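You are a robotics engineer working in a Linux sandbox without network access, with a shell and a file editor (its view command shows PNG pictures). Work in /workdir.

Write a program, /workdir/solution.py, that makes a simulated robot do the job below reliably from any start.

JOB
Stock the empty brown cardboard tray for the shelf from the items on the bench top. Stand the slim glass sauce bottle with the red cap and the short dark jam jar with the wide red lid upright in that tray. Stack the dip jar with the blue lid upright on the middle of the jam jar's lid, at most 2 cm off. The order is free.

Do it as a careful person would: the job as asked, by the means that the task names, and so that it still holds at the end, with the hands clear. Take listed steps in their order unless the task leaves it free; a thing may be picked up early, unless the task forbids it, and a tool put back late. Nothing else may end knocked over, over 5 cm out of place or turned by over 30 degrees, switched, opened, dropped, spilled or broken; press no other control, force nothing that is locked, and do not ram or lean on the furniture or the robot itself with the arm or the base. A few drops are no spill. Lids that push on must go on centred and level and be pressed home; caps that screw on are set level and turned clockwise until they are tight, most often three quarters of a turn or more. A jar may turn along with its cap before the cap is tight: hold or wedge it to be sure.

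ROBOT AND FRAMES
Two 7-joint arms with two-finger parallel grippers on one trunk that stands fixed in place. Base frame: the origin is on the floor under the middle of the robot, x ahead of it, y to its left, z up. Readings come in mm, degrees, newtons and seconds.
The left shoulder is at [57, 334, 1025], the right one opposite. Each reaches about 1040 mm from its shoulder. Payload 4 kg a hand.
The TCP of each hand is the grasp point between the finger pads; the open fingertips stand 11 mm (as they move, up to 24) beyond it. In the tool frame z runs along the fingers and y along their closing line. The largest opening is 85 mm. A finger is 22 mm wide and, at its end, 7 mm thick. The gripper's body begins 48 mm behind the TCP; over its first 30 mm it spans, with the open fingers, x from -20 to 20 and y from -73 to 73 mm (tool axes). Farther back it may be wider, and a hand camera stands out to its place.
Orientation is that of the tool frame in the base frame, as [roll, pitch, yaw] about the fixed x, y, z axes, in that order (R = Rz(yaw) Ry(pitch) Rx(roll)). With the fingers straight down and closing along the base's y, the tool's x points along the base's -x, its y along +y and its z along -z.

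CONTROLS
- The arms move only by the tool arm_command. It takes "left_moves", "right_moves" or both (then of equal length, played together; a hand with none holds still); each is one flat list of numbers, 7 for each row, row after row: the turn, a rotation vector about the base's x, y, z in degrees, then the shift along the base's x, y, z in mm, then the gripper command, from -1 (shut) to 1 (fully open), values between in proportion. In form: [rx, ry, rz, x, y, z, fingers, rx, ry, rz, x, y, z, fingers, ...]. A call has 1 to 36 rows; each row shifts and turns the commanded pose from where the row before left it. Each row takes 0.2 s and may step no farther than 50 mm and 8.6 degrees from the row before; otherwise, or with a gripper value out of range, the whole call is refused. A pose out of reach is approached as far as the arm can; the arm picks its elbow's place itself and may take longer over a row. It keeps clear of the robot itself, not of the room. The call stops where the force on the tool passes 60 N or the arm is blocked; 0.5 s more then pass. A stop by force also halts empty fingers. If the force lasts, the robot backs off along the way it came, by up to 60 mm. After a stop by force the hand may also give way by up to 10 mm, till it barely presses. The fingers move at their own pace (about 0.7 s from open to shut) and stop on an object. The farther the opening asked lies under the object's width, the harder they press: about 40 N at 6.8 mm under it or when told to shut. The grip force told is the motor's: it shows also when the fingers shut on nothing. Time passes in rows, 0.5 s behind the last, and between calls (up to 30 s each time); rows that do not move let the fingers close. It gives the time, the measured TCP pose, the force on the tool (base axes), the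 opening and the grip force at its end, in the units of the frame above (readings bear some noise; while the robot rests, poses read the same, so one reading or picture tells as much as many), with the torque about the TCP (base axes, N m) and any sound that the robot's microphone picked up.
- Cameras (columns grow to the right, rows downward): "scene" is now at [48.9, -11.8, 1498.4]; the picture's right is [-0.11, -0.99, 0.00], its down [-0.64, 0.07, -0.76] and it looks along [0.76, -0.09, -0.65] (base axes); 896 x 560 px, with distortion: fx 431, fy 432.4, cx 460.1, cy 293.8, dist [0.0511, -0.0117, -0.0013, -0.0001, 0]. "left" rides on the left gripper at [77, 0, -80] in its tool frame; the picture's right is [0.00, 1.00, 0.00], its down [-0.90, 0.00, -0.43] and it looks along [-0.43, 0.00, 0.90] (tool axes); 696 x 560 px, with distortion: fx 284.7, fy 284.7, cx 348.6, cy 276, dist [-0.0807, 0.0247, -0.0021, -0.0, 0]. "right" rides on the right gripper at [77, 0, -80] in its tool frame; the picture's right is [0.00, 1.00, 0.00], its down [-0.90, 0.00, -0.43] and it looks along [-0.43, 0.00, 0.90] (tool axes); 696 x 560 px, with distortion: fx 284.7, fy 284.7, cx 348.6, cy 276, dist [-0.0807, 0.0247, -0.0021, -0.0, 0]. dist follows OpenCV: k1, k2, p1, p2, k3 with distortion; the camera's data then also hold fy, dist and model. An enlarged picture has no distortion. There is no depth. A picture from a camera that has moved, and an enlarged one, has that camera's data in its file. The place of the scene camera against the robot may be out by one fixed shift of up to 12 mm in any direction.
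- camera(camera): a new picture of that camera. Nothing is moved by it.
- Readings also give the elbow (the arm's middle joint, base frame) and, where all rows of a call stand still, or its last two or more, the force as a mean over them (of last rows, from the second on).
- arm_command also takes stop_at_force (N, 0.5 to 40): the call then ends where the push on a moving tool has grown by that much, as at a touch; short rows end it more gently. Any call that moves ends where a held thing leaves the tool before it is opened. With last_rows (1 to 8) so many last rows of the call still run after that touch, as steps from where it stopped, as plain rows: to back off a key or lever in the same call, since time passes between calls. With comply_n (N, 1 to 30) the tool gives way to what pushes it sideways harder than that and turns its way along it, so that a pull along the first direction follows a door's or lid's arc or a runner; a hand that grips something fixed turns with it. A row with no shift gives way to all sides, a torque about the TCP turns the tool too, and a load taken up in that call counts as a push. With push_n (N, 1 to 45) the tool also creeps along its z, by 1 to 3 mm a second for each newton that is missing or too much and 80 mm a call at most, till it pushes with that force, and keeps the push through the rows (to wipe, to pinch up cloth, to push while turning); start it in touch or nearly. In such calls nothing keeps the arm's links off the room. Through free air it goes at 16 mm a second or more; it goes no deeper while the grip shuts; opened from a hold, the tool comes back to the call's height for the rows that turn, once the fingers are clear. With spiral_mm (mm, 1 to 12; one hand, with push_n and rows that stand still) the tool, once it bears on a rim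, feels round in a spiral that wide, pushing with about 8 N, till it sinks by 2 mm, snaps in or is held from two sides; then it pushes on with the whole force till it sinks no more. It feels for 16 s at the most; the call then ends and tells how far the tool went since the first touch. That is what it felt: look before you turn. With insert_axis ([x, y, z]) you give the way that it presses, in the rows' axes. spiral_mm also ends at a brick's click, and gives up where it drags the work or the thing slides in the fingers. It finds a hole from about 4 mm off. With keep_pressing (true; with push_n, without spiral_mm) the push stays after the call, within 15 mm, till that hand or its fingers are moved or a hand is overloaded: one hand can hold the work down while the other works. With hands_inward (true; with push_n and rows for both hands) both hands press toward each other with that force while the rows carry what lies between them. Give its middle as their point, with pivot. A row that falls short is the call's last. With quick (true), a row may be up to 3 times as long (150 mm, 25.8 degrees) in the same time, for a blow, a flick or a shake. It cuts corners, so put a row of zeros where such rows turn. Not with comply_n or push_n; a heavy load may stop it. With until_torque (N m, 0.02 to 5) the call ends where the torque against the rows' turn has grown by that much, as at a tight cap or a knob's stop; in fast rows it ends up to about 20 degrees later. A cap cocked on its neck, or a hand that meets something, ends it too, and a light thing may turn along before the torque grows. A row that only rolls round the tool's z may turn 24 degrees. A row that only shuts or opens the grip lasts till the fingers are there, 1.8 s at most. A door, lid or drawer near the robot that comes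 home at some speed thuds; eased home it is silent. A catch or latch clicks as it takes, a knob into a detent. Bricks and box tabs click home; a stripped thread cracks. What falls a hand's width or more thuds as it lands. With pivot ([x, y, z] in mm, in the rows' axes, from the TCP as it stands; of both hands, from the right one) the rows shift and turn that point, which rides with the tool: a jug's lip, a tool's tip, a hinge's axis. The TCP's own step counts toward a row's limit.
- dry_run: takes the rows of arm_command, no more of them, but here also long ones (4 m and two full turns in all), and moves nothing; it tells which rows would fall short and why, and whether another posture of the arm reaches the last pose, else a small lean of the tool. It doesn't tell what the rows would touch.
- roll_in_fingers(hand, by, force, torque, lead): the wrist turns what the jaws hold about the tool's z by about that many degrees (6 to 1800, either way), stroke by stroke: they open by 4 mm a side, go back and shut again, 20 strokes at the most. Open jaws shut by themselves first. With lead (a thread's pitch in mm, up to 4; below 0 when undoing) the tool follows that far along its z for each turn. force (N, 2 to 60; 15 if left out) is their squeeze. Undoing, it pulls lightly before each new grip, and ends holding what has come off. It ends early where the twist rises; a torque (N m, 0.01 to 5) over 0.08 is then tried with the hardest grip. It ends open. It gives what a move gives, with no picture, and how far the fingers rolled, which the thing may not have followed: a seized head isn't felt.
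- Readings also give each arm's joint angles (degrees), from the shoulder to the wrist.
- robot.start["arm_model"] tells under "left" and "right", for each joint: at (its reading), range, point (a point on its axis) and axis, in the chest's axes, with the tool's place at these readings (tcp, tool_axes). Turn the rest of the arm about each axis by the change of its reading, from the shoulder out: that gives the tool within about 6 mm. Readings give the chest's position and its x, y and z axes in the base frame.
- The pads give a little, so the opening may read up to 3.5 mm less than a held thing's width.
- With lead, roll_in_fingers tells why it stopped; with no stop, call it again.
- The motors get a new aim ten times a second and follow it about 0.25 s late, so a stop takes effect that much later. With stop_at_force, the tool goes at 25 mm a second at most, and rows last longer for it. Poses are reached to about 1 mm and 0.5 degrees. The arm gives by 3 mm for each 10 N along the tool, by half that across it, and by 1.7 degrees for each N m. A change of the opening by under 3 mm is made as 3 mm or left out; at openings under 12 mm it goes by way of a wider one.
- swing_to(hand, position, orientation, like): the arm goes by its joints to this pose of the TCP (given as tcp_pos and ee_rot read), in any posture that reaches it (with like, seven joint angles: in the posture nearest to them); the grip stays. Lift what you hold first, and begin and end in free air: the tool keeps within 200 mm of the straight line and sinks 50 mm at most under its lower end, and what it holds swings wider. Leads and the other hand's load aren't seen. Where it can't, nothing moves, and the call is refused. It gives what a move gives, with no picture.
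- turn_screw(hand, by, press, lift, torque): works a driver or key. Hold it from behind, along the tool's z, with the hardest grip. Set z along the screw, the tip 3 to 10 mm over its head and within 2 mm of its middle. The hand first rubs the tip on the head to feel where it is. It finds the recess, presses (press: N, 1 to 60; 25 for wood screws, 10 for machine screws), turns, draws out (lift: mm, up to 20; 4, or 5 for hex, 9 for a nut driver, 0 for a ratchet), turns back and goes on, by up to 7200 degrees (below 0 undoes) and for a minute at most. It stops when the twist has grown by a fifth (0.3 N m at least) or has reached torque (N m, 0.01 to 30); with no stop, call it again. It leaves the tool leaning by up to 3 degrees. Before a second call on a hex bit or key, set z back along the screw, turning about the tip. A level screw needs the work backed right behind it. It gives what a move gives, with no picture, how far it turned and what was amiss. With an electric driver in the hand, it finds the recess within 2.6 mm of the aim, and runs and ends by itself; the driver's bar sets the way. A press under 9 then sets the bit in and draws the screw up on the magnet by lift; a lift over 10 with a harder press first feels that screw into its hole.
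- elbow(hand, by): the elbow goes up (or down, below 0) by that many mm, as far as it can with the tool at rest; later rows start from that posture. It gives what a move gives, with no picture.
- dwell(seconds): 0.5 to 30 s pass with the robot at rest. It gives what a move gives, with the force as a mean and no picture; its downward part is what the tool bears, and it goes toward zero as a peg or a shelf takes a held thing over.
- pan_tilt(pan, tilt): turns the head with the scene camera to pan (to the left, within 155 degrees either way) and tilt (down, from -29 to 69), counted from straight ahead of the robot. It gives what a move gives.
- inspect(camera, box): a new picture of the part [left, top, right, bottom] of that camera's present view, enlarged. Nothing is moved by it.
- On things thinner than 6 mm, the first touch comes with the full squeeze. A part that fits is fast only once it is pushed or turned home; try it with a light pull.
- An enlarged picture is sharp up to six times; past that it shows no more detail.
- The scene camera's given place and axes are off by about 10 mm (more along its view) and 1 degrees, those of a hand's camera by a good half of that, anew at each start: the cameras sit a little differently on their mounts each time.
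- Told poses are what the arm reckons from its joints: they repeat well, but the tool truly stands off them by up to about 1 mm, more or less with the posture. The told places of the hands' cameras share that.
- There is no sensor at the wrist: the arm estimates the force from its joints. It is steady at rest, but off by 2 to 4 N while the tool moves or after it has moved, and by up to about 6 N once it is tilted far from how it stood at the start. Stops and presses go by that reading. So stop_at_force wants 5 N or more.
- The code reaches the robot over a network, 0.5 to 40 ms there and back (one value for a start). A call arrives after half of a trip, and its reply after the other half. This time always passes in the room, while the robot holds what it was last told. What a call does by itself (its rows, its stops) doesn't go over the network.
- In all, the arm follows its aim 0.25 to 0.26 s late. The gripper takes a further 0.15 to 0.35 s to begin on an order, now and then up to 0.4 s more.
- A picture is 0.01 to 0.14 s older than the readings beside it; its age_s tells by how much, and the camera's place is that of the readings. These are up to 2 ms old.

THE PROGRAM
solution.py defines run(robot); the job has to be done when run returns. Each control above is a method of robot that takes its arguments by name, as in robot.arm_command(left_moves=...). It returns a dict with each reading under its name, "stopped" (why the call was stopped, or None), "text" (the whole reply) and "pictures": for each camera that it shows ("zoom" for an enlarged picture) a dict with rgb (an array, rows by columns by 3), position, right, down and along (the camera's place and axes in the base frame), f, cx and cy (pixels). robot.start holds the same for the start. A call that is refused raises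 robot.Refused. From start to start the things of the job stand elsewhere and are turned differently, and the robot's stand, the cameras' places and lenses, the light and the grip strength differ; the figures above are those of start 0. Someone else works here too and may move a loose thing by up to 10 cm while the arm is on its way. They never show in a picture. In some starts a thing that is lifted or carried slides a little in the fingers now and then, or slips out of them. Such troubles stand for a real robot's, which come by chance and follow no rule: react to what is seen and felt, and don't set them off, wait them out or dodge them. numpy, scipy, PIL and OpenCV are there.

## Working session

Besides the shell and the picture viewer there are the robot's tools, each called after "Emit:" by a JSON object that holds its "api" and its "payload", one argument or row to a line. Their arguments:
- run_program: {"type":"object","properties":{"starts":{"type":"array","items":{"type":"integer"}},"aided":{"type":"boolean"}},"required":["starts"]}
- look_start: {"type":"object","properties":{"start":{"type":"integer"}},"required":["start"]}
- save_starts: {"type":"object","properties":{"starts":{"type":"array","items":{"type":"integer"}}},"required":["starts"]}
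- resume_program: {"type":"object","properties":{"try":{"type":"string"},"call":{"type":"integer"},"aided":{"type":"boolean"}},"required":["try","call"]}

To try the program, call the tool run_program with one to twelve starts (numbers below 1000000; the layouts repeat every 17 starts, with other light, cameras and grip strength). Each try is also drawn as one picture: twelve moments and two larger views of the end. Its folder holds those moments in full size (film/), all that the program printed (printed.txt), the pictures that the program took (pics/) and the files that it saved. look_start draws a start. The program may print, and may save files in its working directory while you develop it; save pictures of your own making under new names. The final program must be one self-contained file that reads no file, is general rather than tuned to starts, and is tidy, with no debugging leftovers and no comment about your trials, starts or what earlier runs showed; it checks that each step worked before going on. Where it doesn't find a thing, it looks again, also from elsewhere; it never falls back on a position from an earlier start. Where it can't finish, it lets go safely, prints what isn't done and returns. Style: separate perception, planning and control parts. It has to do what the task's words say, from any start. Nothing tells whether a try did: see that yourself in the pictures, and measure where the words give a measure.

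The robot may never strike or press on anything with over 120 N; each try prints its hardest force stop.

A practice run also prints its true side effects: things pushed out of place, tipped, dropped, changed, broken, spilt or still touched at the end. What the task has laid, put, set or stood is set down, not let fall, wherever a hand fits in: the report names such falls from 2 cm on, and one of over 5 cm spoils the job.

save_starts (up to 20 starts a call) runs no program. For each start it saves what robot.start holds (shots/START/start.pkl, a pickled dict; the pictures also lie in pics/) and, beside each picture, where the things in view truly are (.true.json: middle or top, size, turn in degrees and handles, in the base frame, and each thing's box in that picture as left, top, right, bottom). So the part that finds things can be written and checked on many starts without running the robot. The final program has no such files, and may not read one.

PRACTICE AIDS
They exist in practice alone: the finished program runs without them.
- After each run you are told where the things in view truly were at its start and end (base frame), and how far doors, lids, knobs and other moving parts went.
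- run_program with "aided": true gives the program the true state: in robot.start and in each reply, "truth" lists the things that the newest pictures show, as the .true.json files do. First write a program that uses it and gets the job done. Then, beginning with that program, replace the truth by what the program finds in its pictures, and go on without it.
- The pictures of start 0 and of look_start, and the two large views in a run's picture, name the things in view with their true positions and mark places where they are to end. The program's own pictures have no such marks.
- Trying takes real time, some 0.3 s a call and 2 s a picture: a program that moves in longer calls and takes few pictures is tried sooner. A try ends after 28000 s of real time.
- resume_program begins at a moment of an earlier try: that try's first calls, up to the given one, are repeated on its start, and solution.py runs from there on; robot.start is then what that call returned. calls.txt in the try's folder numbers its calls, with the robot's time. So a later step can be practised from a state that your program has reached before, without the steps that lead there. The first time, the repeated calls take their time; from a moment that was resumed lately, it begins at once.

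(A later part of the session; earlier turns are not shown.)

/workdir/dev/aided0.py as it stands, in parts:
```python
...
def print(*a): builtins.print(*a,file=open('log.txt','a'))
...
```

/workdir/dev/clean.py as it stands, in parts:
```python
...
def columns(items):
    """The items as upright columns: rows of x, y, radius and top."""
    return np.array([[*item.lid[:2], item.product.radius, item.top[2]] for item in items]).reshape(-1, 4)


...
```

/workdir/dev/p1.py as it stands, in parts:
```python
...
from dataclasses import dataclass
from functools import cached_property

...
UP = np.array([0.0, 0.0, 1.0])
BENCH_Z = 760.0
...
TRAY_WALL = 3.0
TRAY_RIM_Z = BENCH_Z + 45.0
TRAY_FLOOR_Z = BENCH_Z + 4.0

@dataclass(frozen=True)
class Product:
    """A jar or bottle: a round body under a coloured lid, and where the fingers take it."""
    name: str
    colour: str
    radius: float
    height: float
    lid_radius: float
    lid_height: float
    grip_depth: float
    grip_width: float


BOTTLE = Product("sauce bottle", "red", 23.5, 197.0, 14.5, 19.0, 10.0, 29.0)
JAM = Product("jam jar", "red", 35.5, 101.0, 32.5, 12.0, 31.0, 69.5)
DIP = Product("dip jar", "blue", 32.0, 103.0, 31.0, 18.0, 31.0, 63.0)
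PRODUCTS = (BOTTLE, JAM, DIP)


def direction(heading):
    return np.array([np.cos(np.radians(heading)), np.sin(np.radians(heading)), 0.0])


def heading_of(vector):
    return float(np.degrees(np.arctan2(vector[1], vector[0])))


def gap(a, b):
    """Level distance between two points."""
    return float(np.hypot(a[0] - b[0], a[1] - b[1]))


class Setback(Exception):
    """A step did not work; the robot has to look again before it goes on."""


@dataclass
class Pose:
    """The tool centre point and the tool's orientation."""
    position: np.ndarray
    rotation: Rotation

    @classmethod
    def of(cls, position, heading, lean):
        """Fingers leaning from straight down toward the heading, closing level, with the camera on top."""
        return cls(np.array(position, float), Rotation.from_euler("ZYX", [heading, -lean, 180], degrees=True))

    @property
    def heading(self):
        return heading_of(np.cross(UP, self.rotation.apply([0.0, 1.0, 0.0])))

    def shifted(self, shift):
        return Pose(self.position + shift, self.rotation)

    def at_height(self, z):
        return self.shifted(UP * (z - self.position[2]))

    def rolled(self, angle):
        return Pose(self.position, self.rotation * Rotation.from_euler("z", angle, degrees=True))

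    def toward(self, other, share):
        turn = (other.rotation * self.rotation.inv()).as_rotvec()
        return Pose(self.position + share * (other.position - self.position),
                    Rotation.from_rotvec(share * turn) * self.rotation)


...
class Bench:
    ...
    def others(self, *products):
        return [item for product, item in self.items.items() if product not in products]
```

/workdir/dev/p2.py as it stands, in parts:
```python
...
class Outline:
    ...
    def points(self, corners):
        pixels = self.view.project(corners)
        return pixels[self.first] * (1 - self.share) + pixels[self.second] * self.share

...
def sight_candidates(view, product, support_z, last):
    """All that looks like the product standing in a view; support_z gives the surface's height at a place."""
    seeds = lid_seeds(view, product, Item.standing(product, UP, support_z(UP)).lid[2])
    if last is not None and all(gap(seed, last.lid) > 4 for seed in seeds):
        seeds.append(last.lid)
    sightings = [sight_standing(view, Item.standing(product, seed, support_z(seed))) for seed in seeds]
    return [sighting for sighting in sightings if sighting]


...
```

View /tmp/a.png

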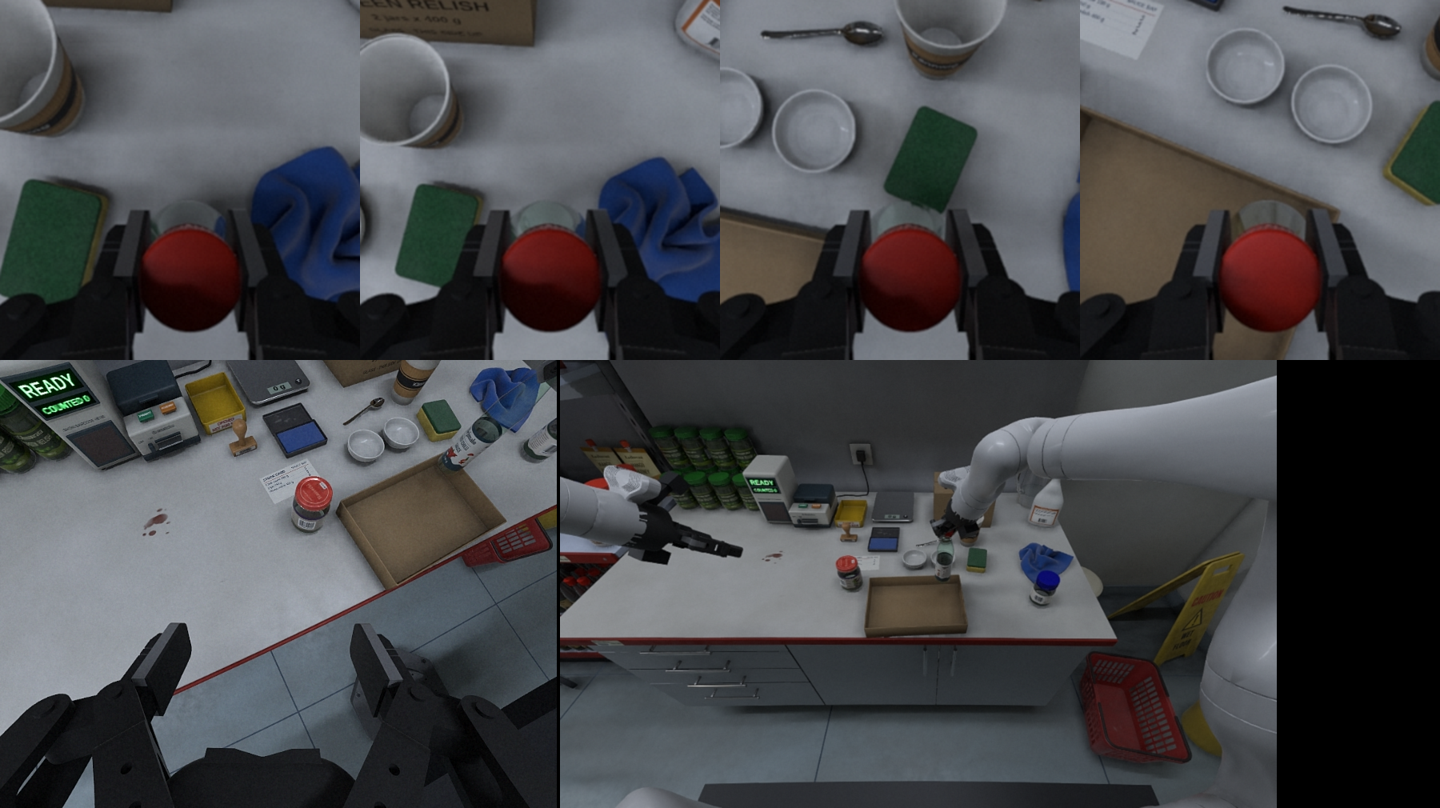

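```bash
cd /workdir; python3 - <<'E'
import json,pickle,glob,re
seen={}
for f in glob.glob('shots/*/pics/000_*.true.json'):
    d=json.load(open(f))
    for t in (d if isinstance(d,list) else d.get('things',d)):
        if t['name'] not in seen: seen[t['name']]=t
for n,t in seen.items():
    c=t.get('centre',t.get('top'))
    if c and c[2]>700 and c[2]<1000 and abs(c[1])<900: print(n,c,t.get('size'))
print(seen['small jam jar'])
s=pickle.load(open('shots/0/start.pkl','rb'))
m=s['arm_model']['left']
print(m.keys() if isinstance(m,dict) else m)
for j in m['joints']: print(j)
E
for s in 2006 2007 2008 2009 2010 2011 2012 2014 2015 2016 2017; do grep -h "take.set_fingers" runs/007_start$s/log.txt | awk '{printf "%s %s %s | ", $4,$5,$7}'; echo; done
```

```text
red chilli sauce bottle [644.0, -180.0, 857.0] [47.0, 47.0, 194.0]
delivery tray [617.0, 86.0, 764.0] [284.0, 194.0]
small jam jar [682.0, 328.0, 809.0] [71.0, 71.0, 98.0]
mint dip jar [659.0, -284.0, 810.0] [64.0, 64.0, 100.0]
small jam lid [682.0, 328.0, 855.0] [65.0, 65.0, 12.0]
red chilli sauce cap [644.0, -180.0, 948.0] [29.0, 29.0, 19.0]
mint dip lid [659.0, -284.0, 854.0] [62.0, 62.0, 18.0]
cardboard delivery tray [617.0, 86.0, 782.0] [290.0, 200.0, 45.0]
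{'name': 'small jam jar', 'centre': [682.0, 328.0, 809.0], 'size': [71.0, 71.0, 98.0], 'yaw': 75.0, 'tilt': 0, 'foot_top_z': [760.0, 858.0], 'box': [270, 336, 312, 378]}
dict_keys(['at', 'range', 'point', 'axis', 'slides', 'tcp', 'tool_axes'])
[554, -138, w28.5 | [654, 337, w70.7 | [712, -261, w62.9 | 
[768, -216, w28.5 | [681, 386, w68.8 | [627, -320, w62.1 | 
[706, -438, w28.3 | [705, 325, w68.9 | [589, -270, w62.9 | 
[643, -182, w28.9 | [682, 326, w68.2 | [658, -283, w62.8 | 
[738, -320, w28.7 | [622, 329, w69.3 | [635, -386, w63.5 | 
[766, -257, w28.1 | [704, 344, w69.9 | [634, -370, w63.5 | 
[584, -403, w28.8 | [661, 155, w68.3 | [531, -282, w64.1 | 
[653, -248, w28.3 | [702, 173, w68.9 | [691, -456, w64.0 | 
[578, -373, w28.7 | [738, 214, w69.3 | [609, -455, w62.3 | 
[662, -401, w28.4 | [765, 267, w70.7 | [748, -327, w63.2 | 
[840, -277, w28.8 | [712, 254, w69.3 | [649, -352, w62.4 | Traceback (most recent call last):
  File "<stdin>", line 14, in <module>
KeyError: 'joints'
```

```bash
cd /workdir; python3 - <<'E'
import pickle
s=pickle.load(open('shots/0/start.pkl','rb'))
for h in ('left','right'):
  m=s['arm_model'][h]; print(h,m['at'],m['range'])
E
grep -n "joint" dev/aided0.py | head; python3 -c "
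from PIL import Image
im=Image.open('/workdir/runs/007_start2013/pics/021_right.png'); im2=Image.open('/workdir/runs/007_start2013/pics/020_left.png')
W=Image.new('RGB',(1392,560)); W.paste(im,(0,0)); W.paste(im2,(696,0)); W.save('/tmp/a.png')"
```

```text
left [-38.06, 20.03, -78.08, 84.46, 19.58, 91.18, 141.16] [[-175.0, 175.0], [-126.0, 126.0], [-175.0, 175.0], [2.0, 145.0], [-175.0, 175.0], [-117.0, 117.0], [-175.0, 175.0]]
right [36.86, 10.66, -1.94, 78.26, 0.32, 91.04, 141.28] [[-175.0, 175.0], [-126.0, 126.0], [-175.0, 175.0], [2.0, 145.0], [-175.0, 175.0], [-117.0, 117.0], [-175.0, 175.0]]
63:        r=S.r; ex=[l for l in r['text'].split('\n') if not l.startswith(('time','left_','right_','chest','head','left joints','right joints'))]
64:        s=f"{r['time']:5.1f} {tag:8s}{h[0]} {r[h+'_tcp_pos']} w{r[h+'_gripper_width']} g{r[h+'_grip_force']} F{r[h+'_ft_force']} T{r[h+'_wrist_torque']} j{np.round(r[h+'_joint angles']).astype(int).tolist()}"
```

View /tmp/a.png

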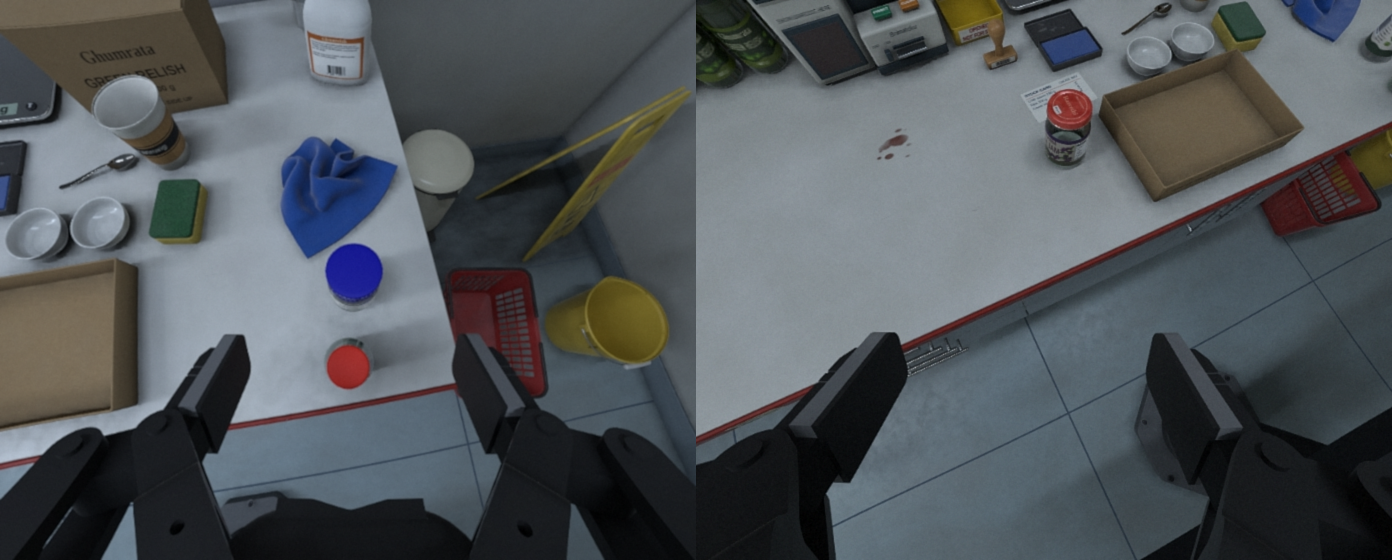

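```bash
cd /workdir/dev; mkdir -p v1; cp p?.py dbg.py v1/; python3 - <<'E'
import re
s=open('p1.py').read()
a=s.index('@dataclass(frozen=True)'); b=s.index('def direction')
s=s[:a]+'''@dataclass(frozen=True)
class Product:
    """A jar or bottle: a round body under a coloured lid. Depths count down from its top."""
    name: str
    colour: str
    radius: float
    height: float
    lid_radius: float
    lid_height: float
    shoulder_depth: float
    grip_depth: float


BOTTLE = Product("sauce bottle", "red", 23.5, 197.0, 14.5, 19.0, 72.0, 10.0)
JAM = Product("jam jar", "red", 35.5, 101.0, 32.5, 12.0, 18.0, 31.0)
DIP = Product("dip jar", "blue", 32.0, 103.0, 31.0, 18.0, 18.0, 31.0)
PRODUCTS = (BOTTLE, JAM, DIP)


'''+s[b:]
a=s.index('    @property\n    def heading(self):'); b=s.index('    def shifted')
s=s[:a]+'''    @property
    def closing_line(self):
        return self.rotation.apply([0.0, 1.0, 0.0])

'''+s[b:]
a=s.index('    def toward(self'); b=s.index('@dataclass\nclass Tray')
s=s[:a].rstrip()+'''


@dataclass
class Item:
    """Where a product is: the middle of its lid and its axis, from the foot to the lid."""
    product: Product
    lid: np.ndarray
    axis: np.ndarray
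    doubt: float = 0.0

    @classmethod
    def resting(cls, product, place, support_z, heading=0.0, tilt=0.0):
        """The product with its lid over that place, tilted toward the heading, on a level surface."""
        axis = direction(heading) * np.sin(np.radians(tilt)) + UP * np.cos(np.radians(tilt))
        item = cls(product, np.array([place[0], place[1], 0.0]), axis)
        item.lid[2] = support_z - item.bottom_z
        return item

    def at_depth(self, depth):
        return self.lid + np.multiply.outer(self.product.lid_height / 2 - depth, self.axis)

    @property
    def top(self):
        return self.at_depth(0.0)

    @property
    def foot(self):
        return self.at_depth(self.product.height)

    @property
    def spine(self):
        return self.at_depth(np.linspace(0.0, self.product.height, 5))

    @property
    def tilt(self):
        return float(np.degrees(np.arccos(np.clip(self.axis[2], -1, 1))))

    @property
    def fallen(self):
        return self.tilt > 20

    @property
    def bulge(self):
        """How far the body stands out above and below its axis."""
        return self.product.radius * np.hypot(*self.axis[:2])

    @property
    def bottom_z(self):
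        return min(self.foot[2], self.at_depth(self.product.shoulder_depth)[2]) - self.bulge

    @property
    def top_z(self):
        return max(self.foot[2], self.top[2]) + self.bulge

    def seen_from(self, pose):
        """The item in the frame of a tool at that pose."""
        back = pose.rotation.inv()
        return Item(self.product, back.apply(self.lid - pose.position), back.apply(self.axis))

    def carried_to(self, pose):
        """An item given in the tool's frame, with the tool at that pose."""
        return Item(self.product, pose.position + pose.rotation.apply(self.lid), pose.rotation.apply(self.axis))


'''+s[b:]
open('p1.py','w').write(s)
s=open('p2.py').read().replace('Item.standing','Item.resting')
open('p2.py','w').write(s)
E
cat > p3.py <<'E'

# ---------------------------------------------------------------- planning

SIDES = {"left": 1.0, "right": -1.0}
SHOULDER = np.array([57.0, 334.0, 1025.0])
WRIST_BEHIND_TCP = 310.0
WRIST_RANGE = (265.0, 722.0)
TRAVEL_Z = TRAY_FLOOR_Z + JAM.height + DIP.height + 72.0
BENCH_GAP = 26.0
CARRY_GAP = 16.0
HAND_CAMERA = np.array([77.0, 0.0, -80.0])
HAND_BALLS = np.array([  # middle in the tool's frame and radius: open fingers, palm, forearm, cameras
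    [6, 46, 7, 5], [-6, 46, 7, 5], [6, -46, 7, 5], [-6, -46, 7, 5], [0, 50, -24, 14], [0, -50, -24, 14],
    [0, 52, -48, 22], [0, -52, -48, 22], [0, 42, -78, 28], [0, -42, -78, 28],
    [0, 0, -80, 32], [0, 0, -120, 45], [0, 0, -170, 50], [0, 0, -230, 50], [0, 0, -310, 55],
    [77, 0, -85, 25], [55, 25, -165, 30], [55, -25, -165, 30]], float)


def shoulder(hand):
    return SHOULDER * [1, SIDES[hand], 1]


def straight_heading(hand, point):
    return heading_of(point - shoulder(hand))


def wrist_distance(hand, pose):
    return np.linalg.norm(pose.position - pose.rotation.apply(UP * WRIST_BEHIND_TCP) - shoulder(hand))


def rest_pose(hand):
    """Clear of the work and of the head's view, with the hand's camera facing the middle of the bench."""
    return Pose.of([510, 420 * SIDES[hand], 1090], -25 * SIDES[hand], 40)


def lookout_poses(hand):
    return [Pose.of([x, y * SIDES[hand], 1090], heading * SIDES[hand], 35)
            for x, y, heading in ((620, 460, 10), (720, 300, 0), (620, 120, -20))]


def overhead(hand, pose):
    """The pose raised to the travel height, and drawn in where it would be out of reach there."""
    pose = pose.at_height(TRAVEL_Z)
    short = max(0.0, wrist_distance(hand, pose) - WRIST_RANGE[1] + 15)
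    return pose.shifted(-1.2 * short * direction(straight_heading(hand, pose.position)))


def turns_between(hand, start, end, shares):
    """Orientations on the way from one pose to another that never roll the wrist through its stop."""
    angles = []
    for pose in (start, end):
        centre = np.array([straight_heading(hand, pose.position), 0, 180])
        angles.append((pose.rotation.as_euler("ZYX", degrees=True) - centre + 180) % 360 - 180 + centre)
    return Rotation.from_euler("ZYX", angles[0] + np.outer(shares, angles[1] - angles[0]), degrees=True)


class Obstacles:
    """The tray and the items on the bench, but for the ignored products; each item is a row of upright columns."""

    def __init__(self, bench, *ignored):
        self.tray = bench.tray
        self.columns = np.array([[x, y, item.product.radius, z + item.bulge] for item in bench.others(*ignored)
                                 for x, y, z in item.spine] + [[0.0, 0.0, 0.0, 0.0]])

    def beside(self, points):
        return np.linalg.norm(points[:, None, :2] - self.columns[:, :2], axis=2) - self.columns[:, 2]

    def clearance(self, pose, hold=None):
        """The least distance from the hand, and from what it holds, to an item; zero where it meets tray or bench."""
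        balls, radii = pose.position + pose.rotation.apply(HAND_BALLS[:, :3]), HAND_BALLS[:, 3]
        at_wall = np.abs(self.tray.room(balls) + TRAY_WALL / 2) < radii + TRAY_WALL / 2
        if (balls[:, 2] - radii < np.where(at_wall, TRAY_RIM_Z, TRAY_FLOOR_Z)).any():
            return 0.0
        over = balls[:, 2:] - self.columns[:, 3]
        least = (np.hypot(np.maximum(self.beside(balls), 0), np.maximum(over, 0)) - radii[:, None]).min()
        if hold:
            item = hold.carried_to(pose)
            over = item.spine[:, 2:] - item.bulge - self.columns[:, 3]
            least = min(least, np.maximum(self.beside(item.spine) - item.product.radius, over + 15).min())
        return least


def tightness(hand, pose, obstacles, hold=None):
    """A cost that grows near the end of the arm's reach and near obstacles; infinite where it won't do."""
    distance = wrist_distance(hand, pose)
    reach = min(distance - WRIST_RANGE[0], WRIST_RANGE[1] - distance)
    room = obstacles.clearance(pose, hold) if reach >= 0 else 0.0
    return np.inf if room < 3 else max(0, 30 - reach) + 3 * max(0, 35 - room)


def descent_cost(hand, pose, obstacles):
    """The tightness of coming down to the pose from the travel height."""
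    above = overhead(hand, pose)
    halfway = pose.shifted((above.position - pose.position) / 2)
    return tightness(hand, pose, obstacles) + tightness(hand, halfway, obstacles)


def best_heading(hand, pose_for, obstacles):
    """The cost and the pose of the best heading; pose_for gives the pose for a heading."""
    straight = straight_heading(hand, pose_for(0).position)
    poses = {swivel: pose_for(straight + swivel) for swivel in range(-75, 76, 15)}
    return min(((0.4 * abs(swivel) + descent_cost(hand, pose, obstacles), pose) for swivel, pose in poses.items()),
               key=lambda option: option[0])


def around(product, spot):
    """The products that don't count as obstacles where this one is set on that spot."""
    return (product, JAM) if spot[2] > TRAY_FLOOR_Z + JAM.height - 10 else (product,)


@dataclass
class Grip:
    """How a hand takes an item: how deep, its lean from the item's axis, its turn about it, how far off centre."""
    hand: str
    depth: float
    lean: float
    turn: float
    aside: float = 0.0

    def on(self, item):
        pose = Pose.of(item.at_depth(self.depth), heading_of(item.axis), self.lean - item.tilt)
        pose.rotation = Rotation.from_rotvec(item.axis * self.turn, degrees=True) * pose.rotation
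        pose = pose.shifted(self.aside * pose.closing_line)
        return pose.at_height(max(pose.position[2], item.bottom_z + 30))

    def width(self, product):
        return 2 * (product.lid_radius if self.depth < product.lid_height else product.radius) - 1


def grips(hand, item):
    """The ways to take an item, each with a cost: from above where it stands, across its body where it has fallen."""
    product, straight = item.product, straight_heading(hand, item.lid)
    if not item.fallen:
        for lean, swivel in itertools.product(range(20, 66, 5), range(-75, 76, 15)):
            yield abs(lean - 28) + 0.4 * abs(swivel), Grip(hand, product.grip_depth, lean, straight + swivel)
        return
    asides = np.linspace(-1, 1, 9) * (54 - product.radius)
    for lean, turn, aside in itertools.product(range(50, 81, 10), range(-20, 21, 10), asides):
        grip = Grip(hand, product.shoulder_depth + 13, lean, turn, aside)
        if np.linalg.norm(item.seen_from(grip.on(item)).top - HAND_CAMERA) > product.lid_radius + 28:
            yield abs(lean - 68) + abs(turn) + 3 * abs(aside), grip


def plan_grip(bench, product, spot, hands):
    """The best grip on the product with which it can also be stood on the spot."""
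    item = bench.items[product]
    here, there = (Obstacles(bench, *around(product, place)) for place in (item.foot, spot))

    @cache
    def release_cost(hand, depth, lean):
        return best_heading(hand, lambda h: Pose.of(spot + UP * (product.height - depth), h, lean), there)[0]

    best_cost, best = np.inf, None
    for cost, grip in sorted((option for hand in hands for option in grips(hand, item)), key=lambda o: o[0]):
        if cost < best_cost:
            cost += descent_cost(grip.hand, grip.on(item), here)
        if cost < best_cost:
            cost += release_cost(grip.hand, grip.depth, grip.lean)
        if cost < best_cost:
            best_cost, best = cost, grip
    if best is None:
        raise Setback(f"no hand can take the {product.name} to its place")
    return best


def plan_release(bench, hand, hold, spot):
    """The pose at which the held item stands upright on the spot."""
    lean = np.degrees(np.arctan2(hold.axis[0], -hold.axis[2]))

    def pose_for(heading):
        pose = Pose.of(spot, heading, lean)
        return pose.shifted(spot - hold.carried_to(pose).foot)

    cost, pose = best_heading(hand, pose_for, Obstacles(bench, *around(hold.product, spot)))
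    if not np.isfinite(cost):
        raise Setback(f"the {hand} hand can't reach the place for the {hold.product.name}")
    return pose


def carry_height(bench, item, spot, back_x):
    """How high the item's underside travels: low over the bench, on ramps up to the tray and to the spot.

    Clutter may lie behind back_x, so there it goes as high as over the tray.
    """
    margin = item.product.radius + 20
    off_tray = min(-bench.tray.room(item.spine).max() - margin, back_x - item.foot[0])
    off_spot = gap(item.foot, spot) - margin - JAM.radius
    return max(BENCH_Z + BENCH_GAP, TRAY_RIM_Z + CARRY_GAP - max(0, off_tray), spot[2] + CARRY_GAP - max(0, off_spot))


def plan_route(bench, hand, hold, start, release):
    """Poses, up to 25 mm apart, that carry the held item over the bench, round the others, to above its place."""
    obstacles = Obstacles(bench, hold.product)
    origin, spot = hold.carried_to(start).foot, hold.carried_to(release).foot
    back_x = max(origin[0], spot[0]) + 50
    line = release.position - start.position
    across = direction(heading_of(line) + 90)
    turn = np.degrees((release.rotation * start.rotation.inv()).magnitude())
    options = []
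    for extra, offset, share in itertools.product((0, 90, 185), range(-160, 161, 20), (0.5, 0.25, 0.75)):
        via = start.position + share * line + offset * across
        length = gap(start.position, via) + gap(via, release.position)
        options.append((length + 2 * extra, extra, via, gap(start.position, via) / max(length, 1e-6), length))
    best_cost, best = np.inf, None
    for cost, extra, via, knee, length in sorted(options, key=lambda option: option[0]):
        route, worst = [], 0.0
        shares = np.linspace(0, 1, 2 + int(max(length / 25, turn / 8)))
        for share, rotation in zip(shares, turns_between(hand, start, release, shares)):
            if cost + worst >= best_cost:
                break
            place = [np.interp(share, (0, knee, 1), values) for values in zip(start.position, via, release.position)]
            pose = Pose(np.array(place), rotation)
            item = hold.carried_to(pose)
            bottom_z = max(BENCH_Z + BENCH_GAP + extra, carry_height(bench, item, spot, back_x))
            route.append(pose.shifted(UP * (bottom_z - item.bottom_z)))
            if share > 0:
                overhang = max(0.0, bench.edge_x + hold.product.radius - item.foot[0])
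                worst = max(worst, 3 * tightness(hand, route[-1], obstacles, hold) + 5 * overhang)
        if cost + worst < best_cost:
            best_cost, best = cost + worst, route
    if best is None:
        raise Setback(f"no clear way for the {hold.product.name}")
    return best


def next_leg(route, hold, start):
    """The part of the route up to the next look: the lift, the low stretch, or all that is left."""
    if route[0].position[2] > start.position[2] + 15:
        return route[:1]
    low = list(itertools.takewhile(lambda pose: hold.carried_to(pose).bottom_z < BENCH_Z + BENCH_GAP + 1, route))
    return low if len(low) > 3 else route


def crowding(places, items, wanted):
    """For each place, by how much the nearest item is closer than wanted."""
    return np.max([wanted - np.linalg.norm(places[:, :2] - point[:2], axis=1) for item in items for point in item.spine]
                  + [np.zeros(len(places))], axis=0)


def tray_spot(bench, product, origin):
    """Where the product is to stand: the bottle in the far corner on its side, the jam jar near the middle."""
    tray = bench.tray
    span = np.arange(-90.0, 91.0, 5.0)
    places = tray.centre + np.array(list(itertools.product(span, span))) @ tray.axes
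    places = places[tray.room(places) > product.radius + 24]
    aside = np.sign(origin[1] - tray.centre[1])
    wish = tray.centre + (np.array([120, 120 * aside, 0]) if product is BOTTLE else 0)
    cost = (np.linalg.norm(places - wish, axis=1) + 3 * crowding(places, bench.others(product), 150)
            + 10 * np.maximum(0, bench.edge_x + 70 - places[:, 0]))
    return places[cost.argmin()]


def bench_spot(bench, product, origin):
    """A free place on the bench top as near as can be to where the product was taken from."""
    span = np.arange(-160.0, 161.0, 10.0)
    places = np.array([[origin[0] + dx, origin[1] + dy, BENCH_Z] for dx in span for dy in span])
    cost = (np.linalg.norm(places - origin, axis=1) + 5 * crowding(places, bench.others(product), 100)
            + 10 * np.maximum(0, bench.edge_x + product.radius - places[:, 0])
            + 10 * np.maximum(0, bench.tray.room(places) + product.radius + 25))
    return places[cost.argmin()]


def goal_spot(bench, product, origin):
    if product is not DIP:
        return tray_spot(bench, product, origin)
    if JAM not in bench.items or not in_tray(bench, bench.items[JAM]):
        raise Setback("the jam jar no longer stands in the tray")
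    return bench.items[JAM].top


def in_tray(bench, item):
    return item.tilt < 5 and item.foot[2] < TRAY_RIM_Z and bench.tray.room(item.foot) > item.product.radius - 8

E
sed -i 's/from functools import cached_property/from functools import cache, cached_property/' p1.py; python3 --version; python3 -c "import scipy,cv2,numpy;print(scipy.__version__,cv2.__version__,numpy.__version__)"
```

```text
Python 3.13.15
1.16.1 4.12.0 2.3.5
```

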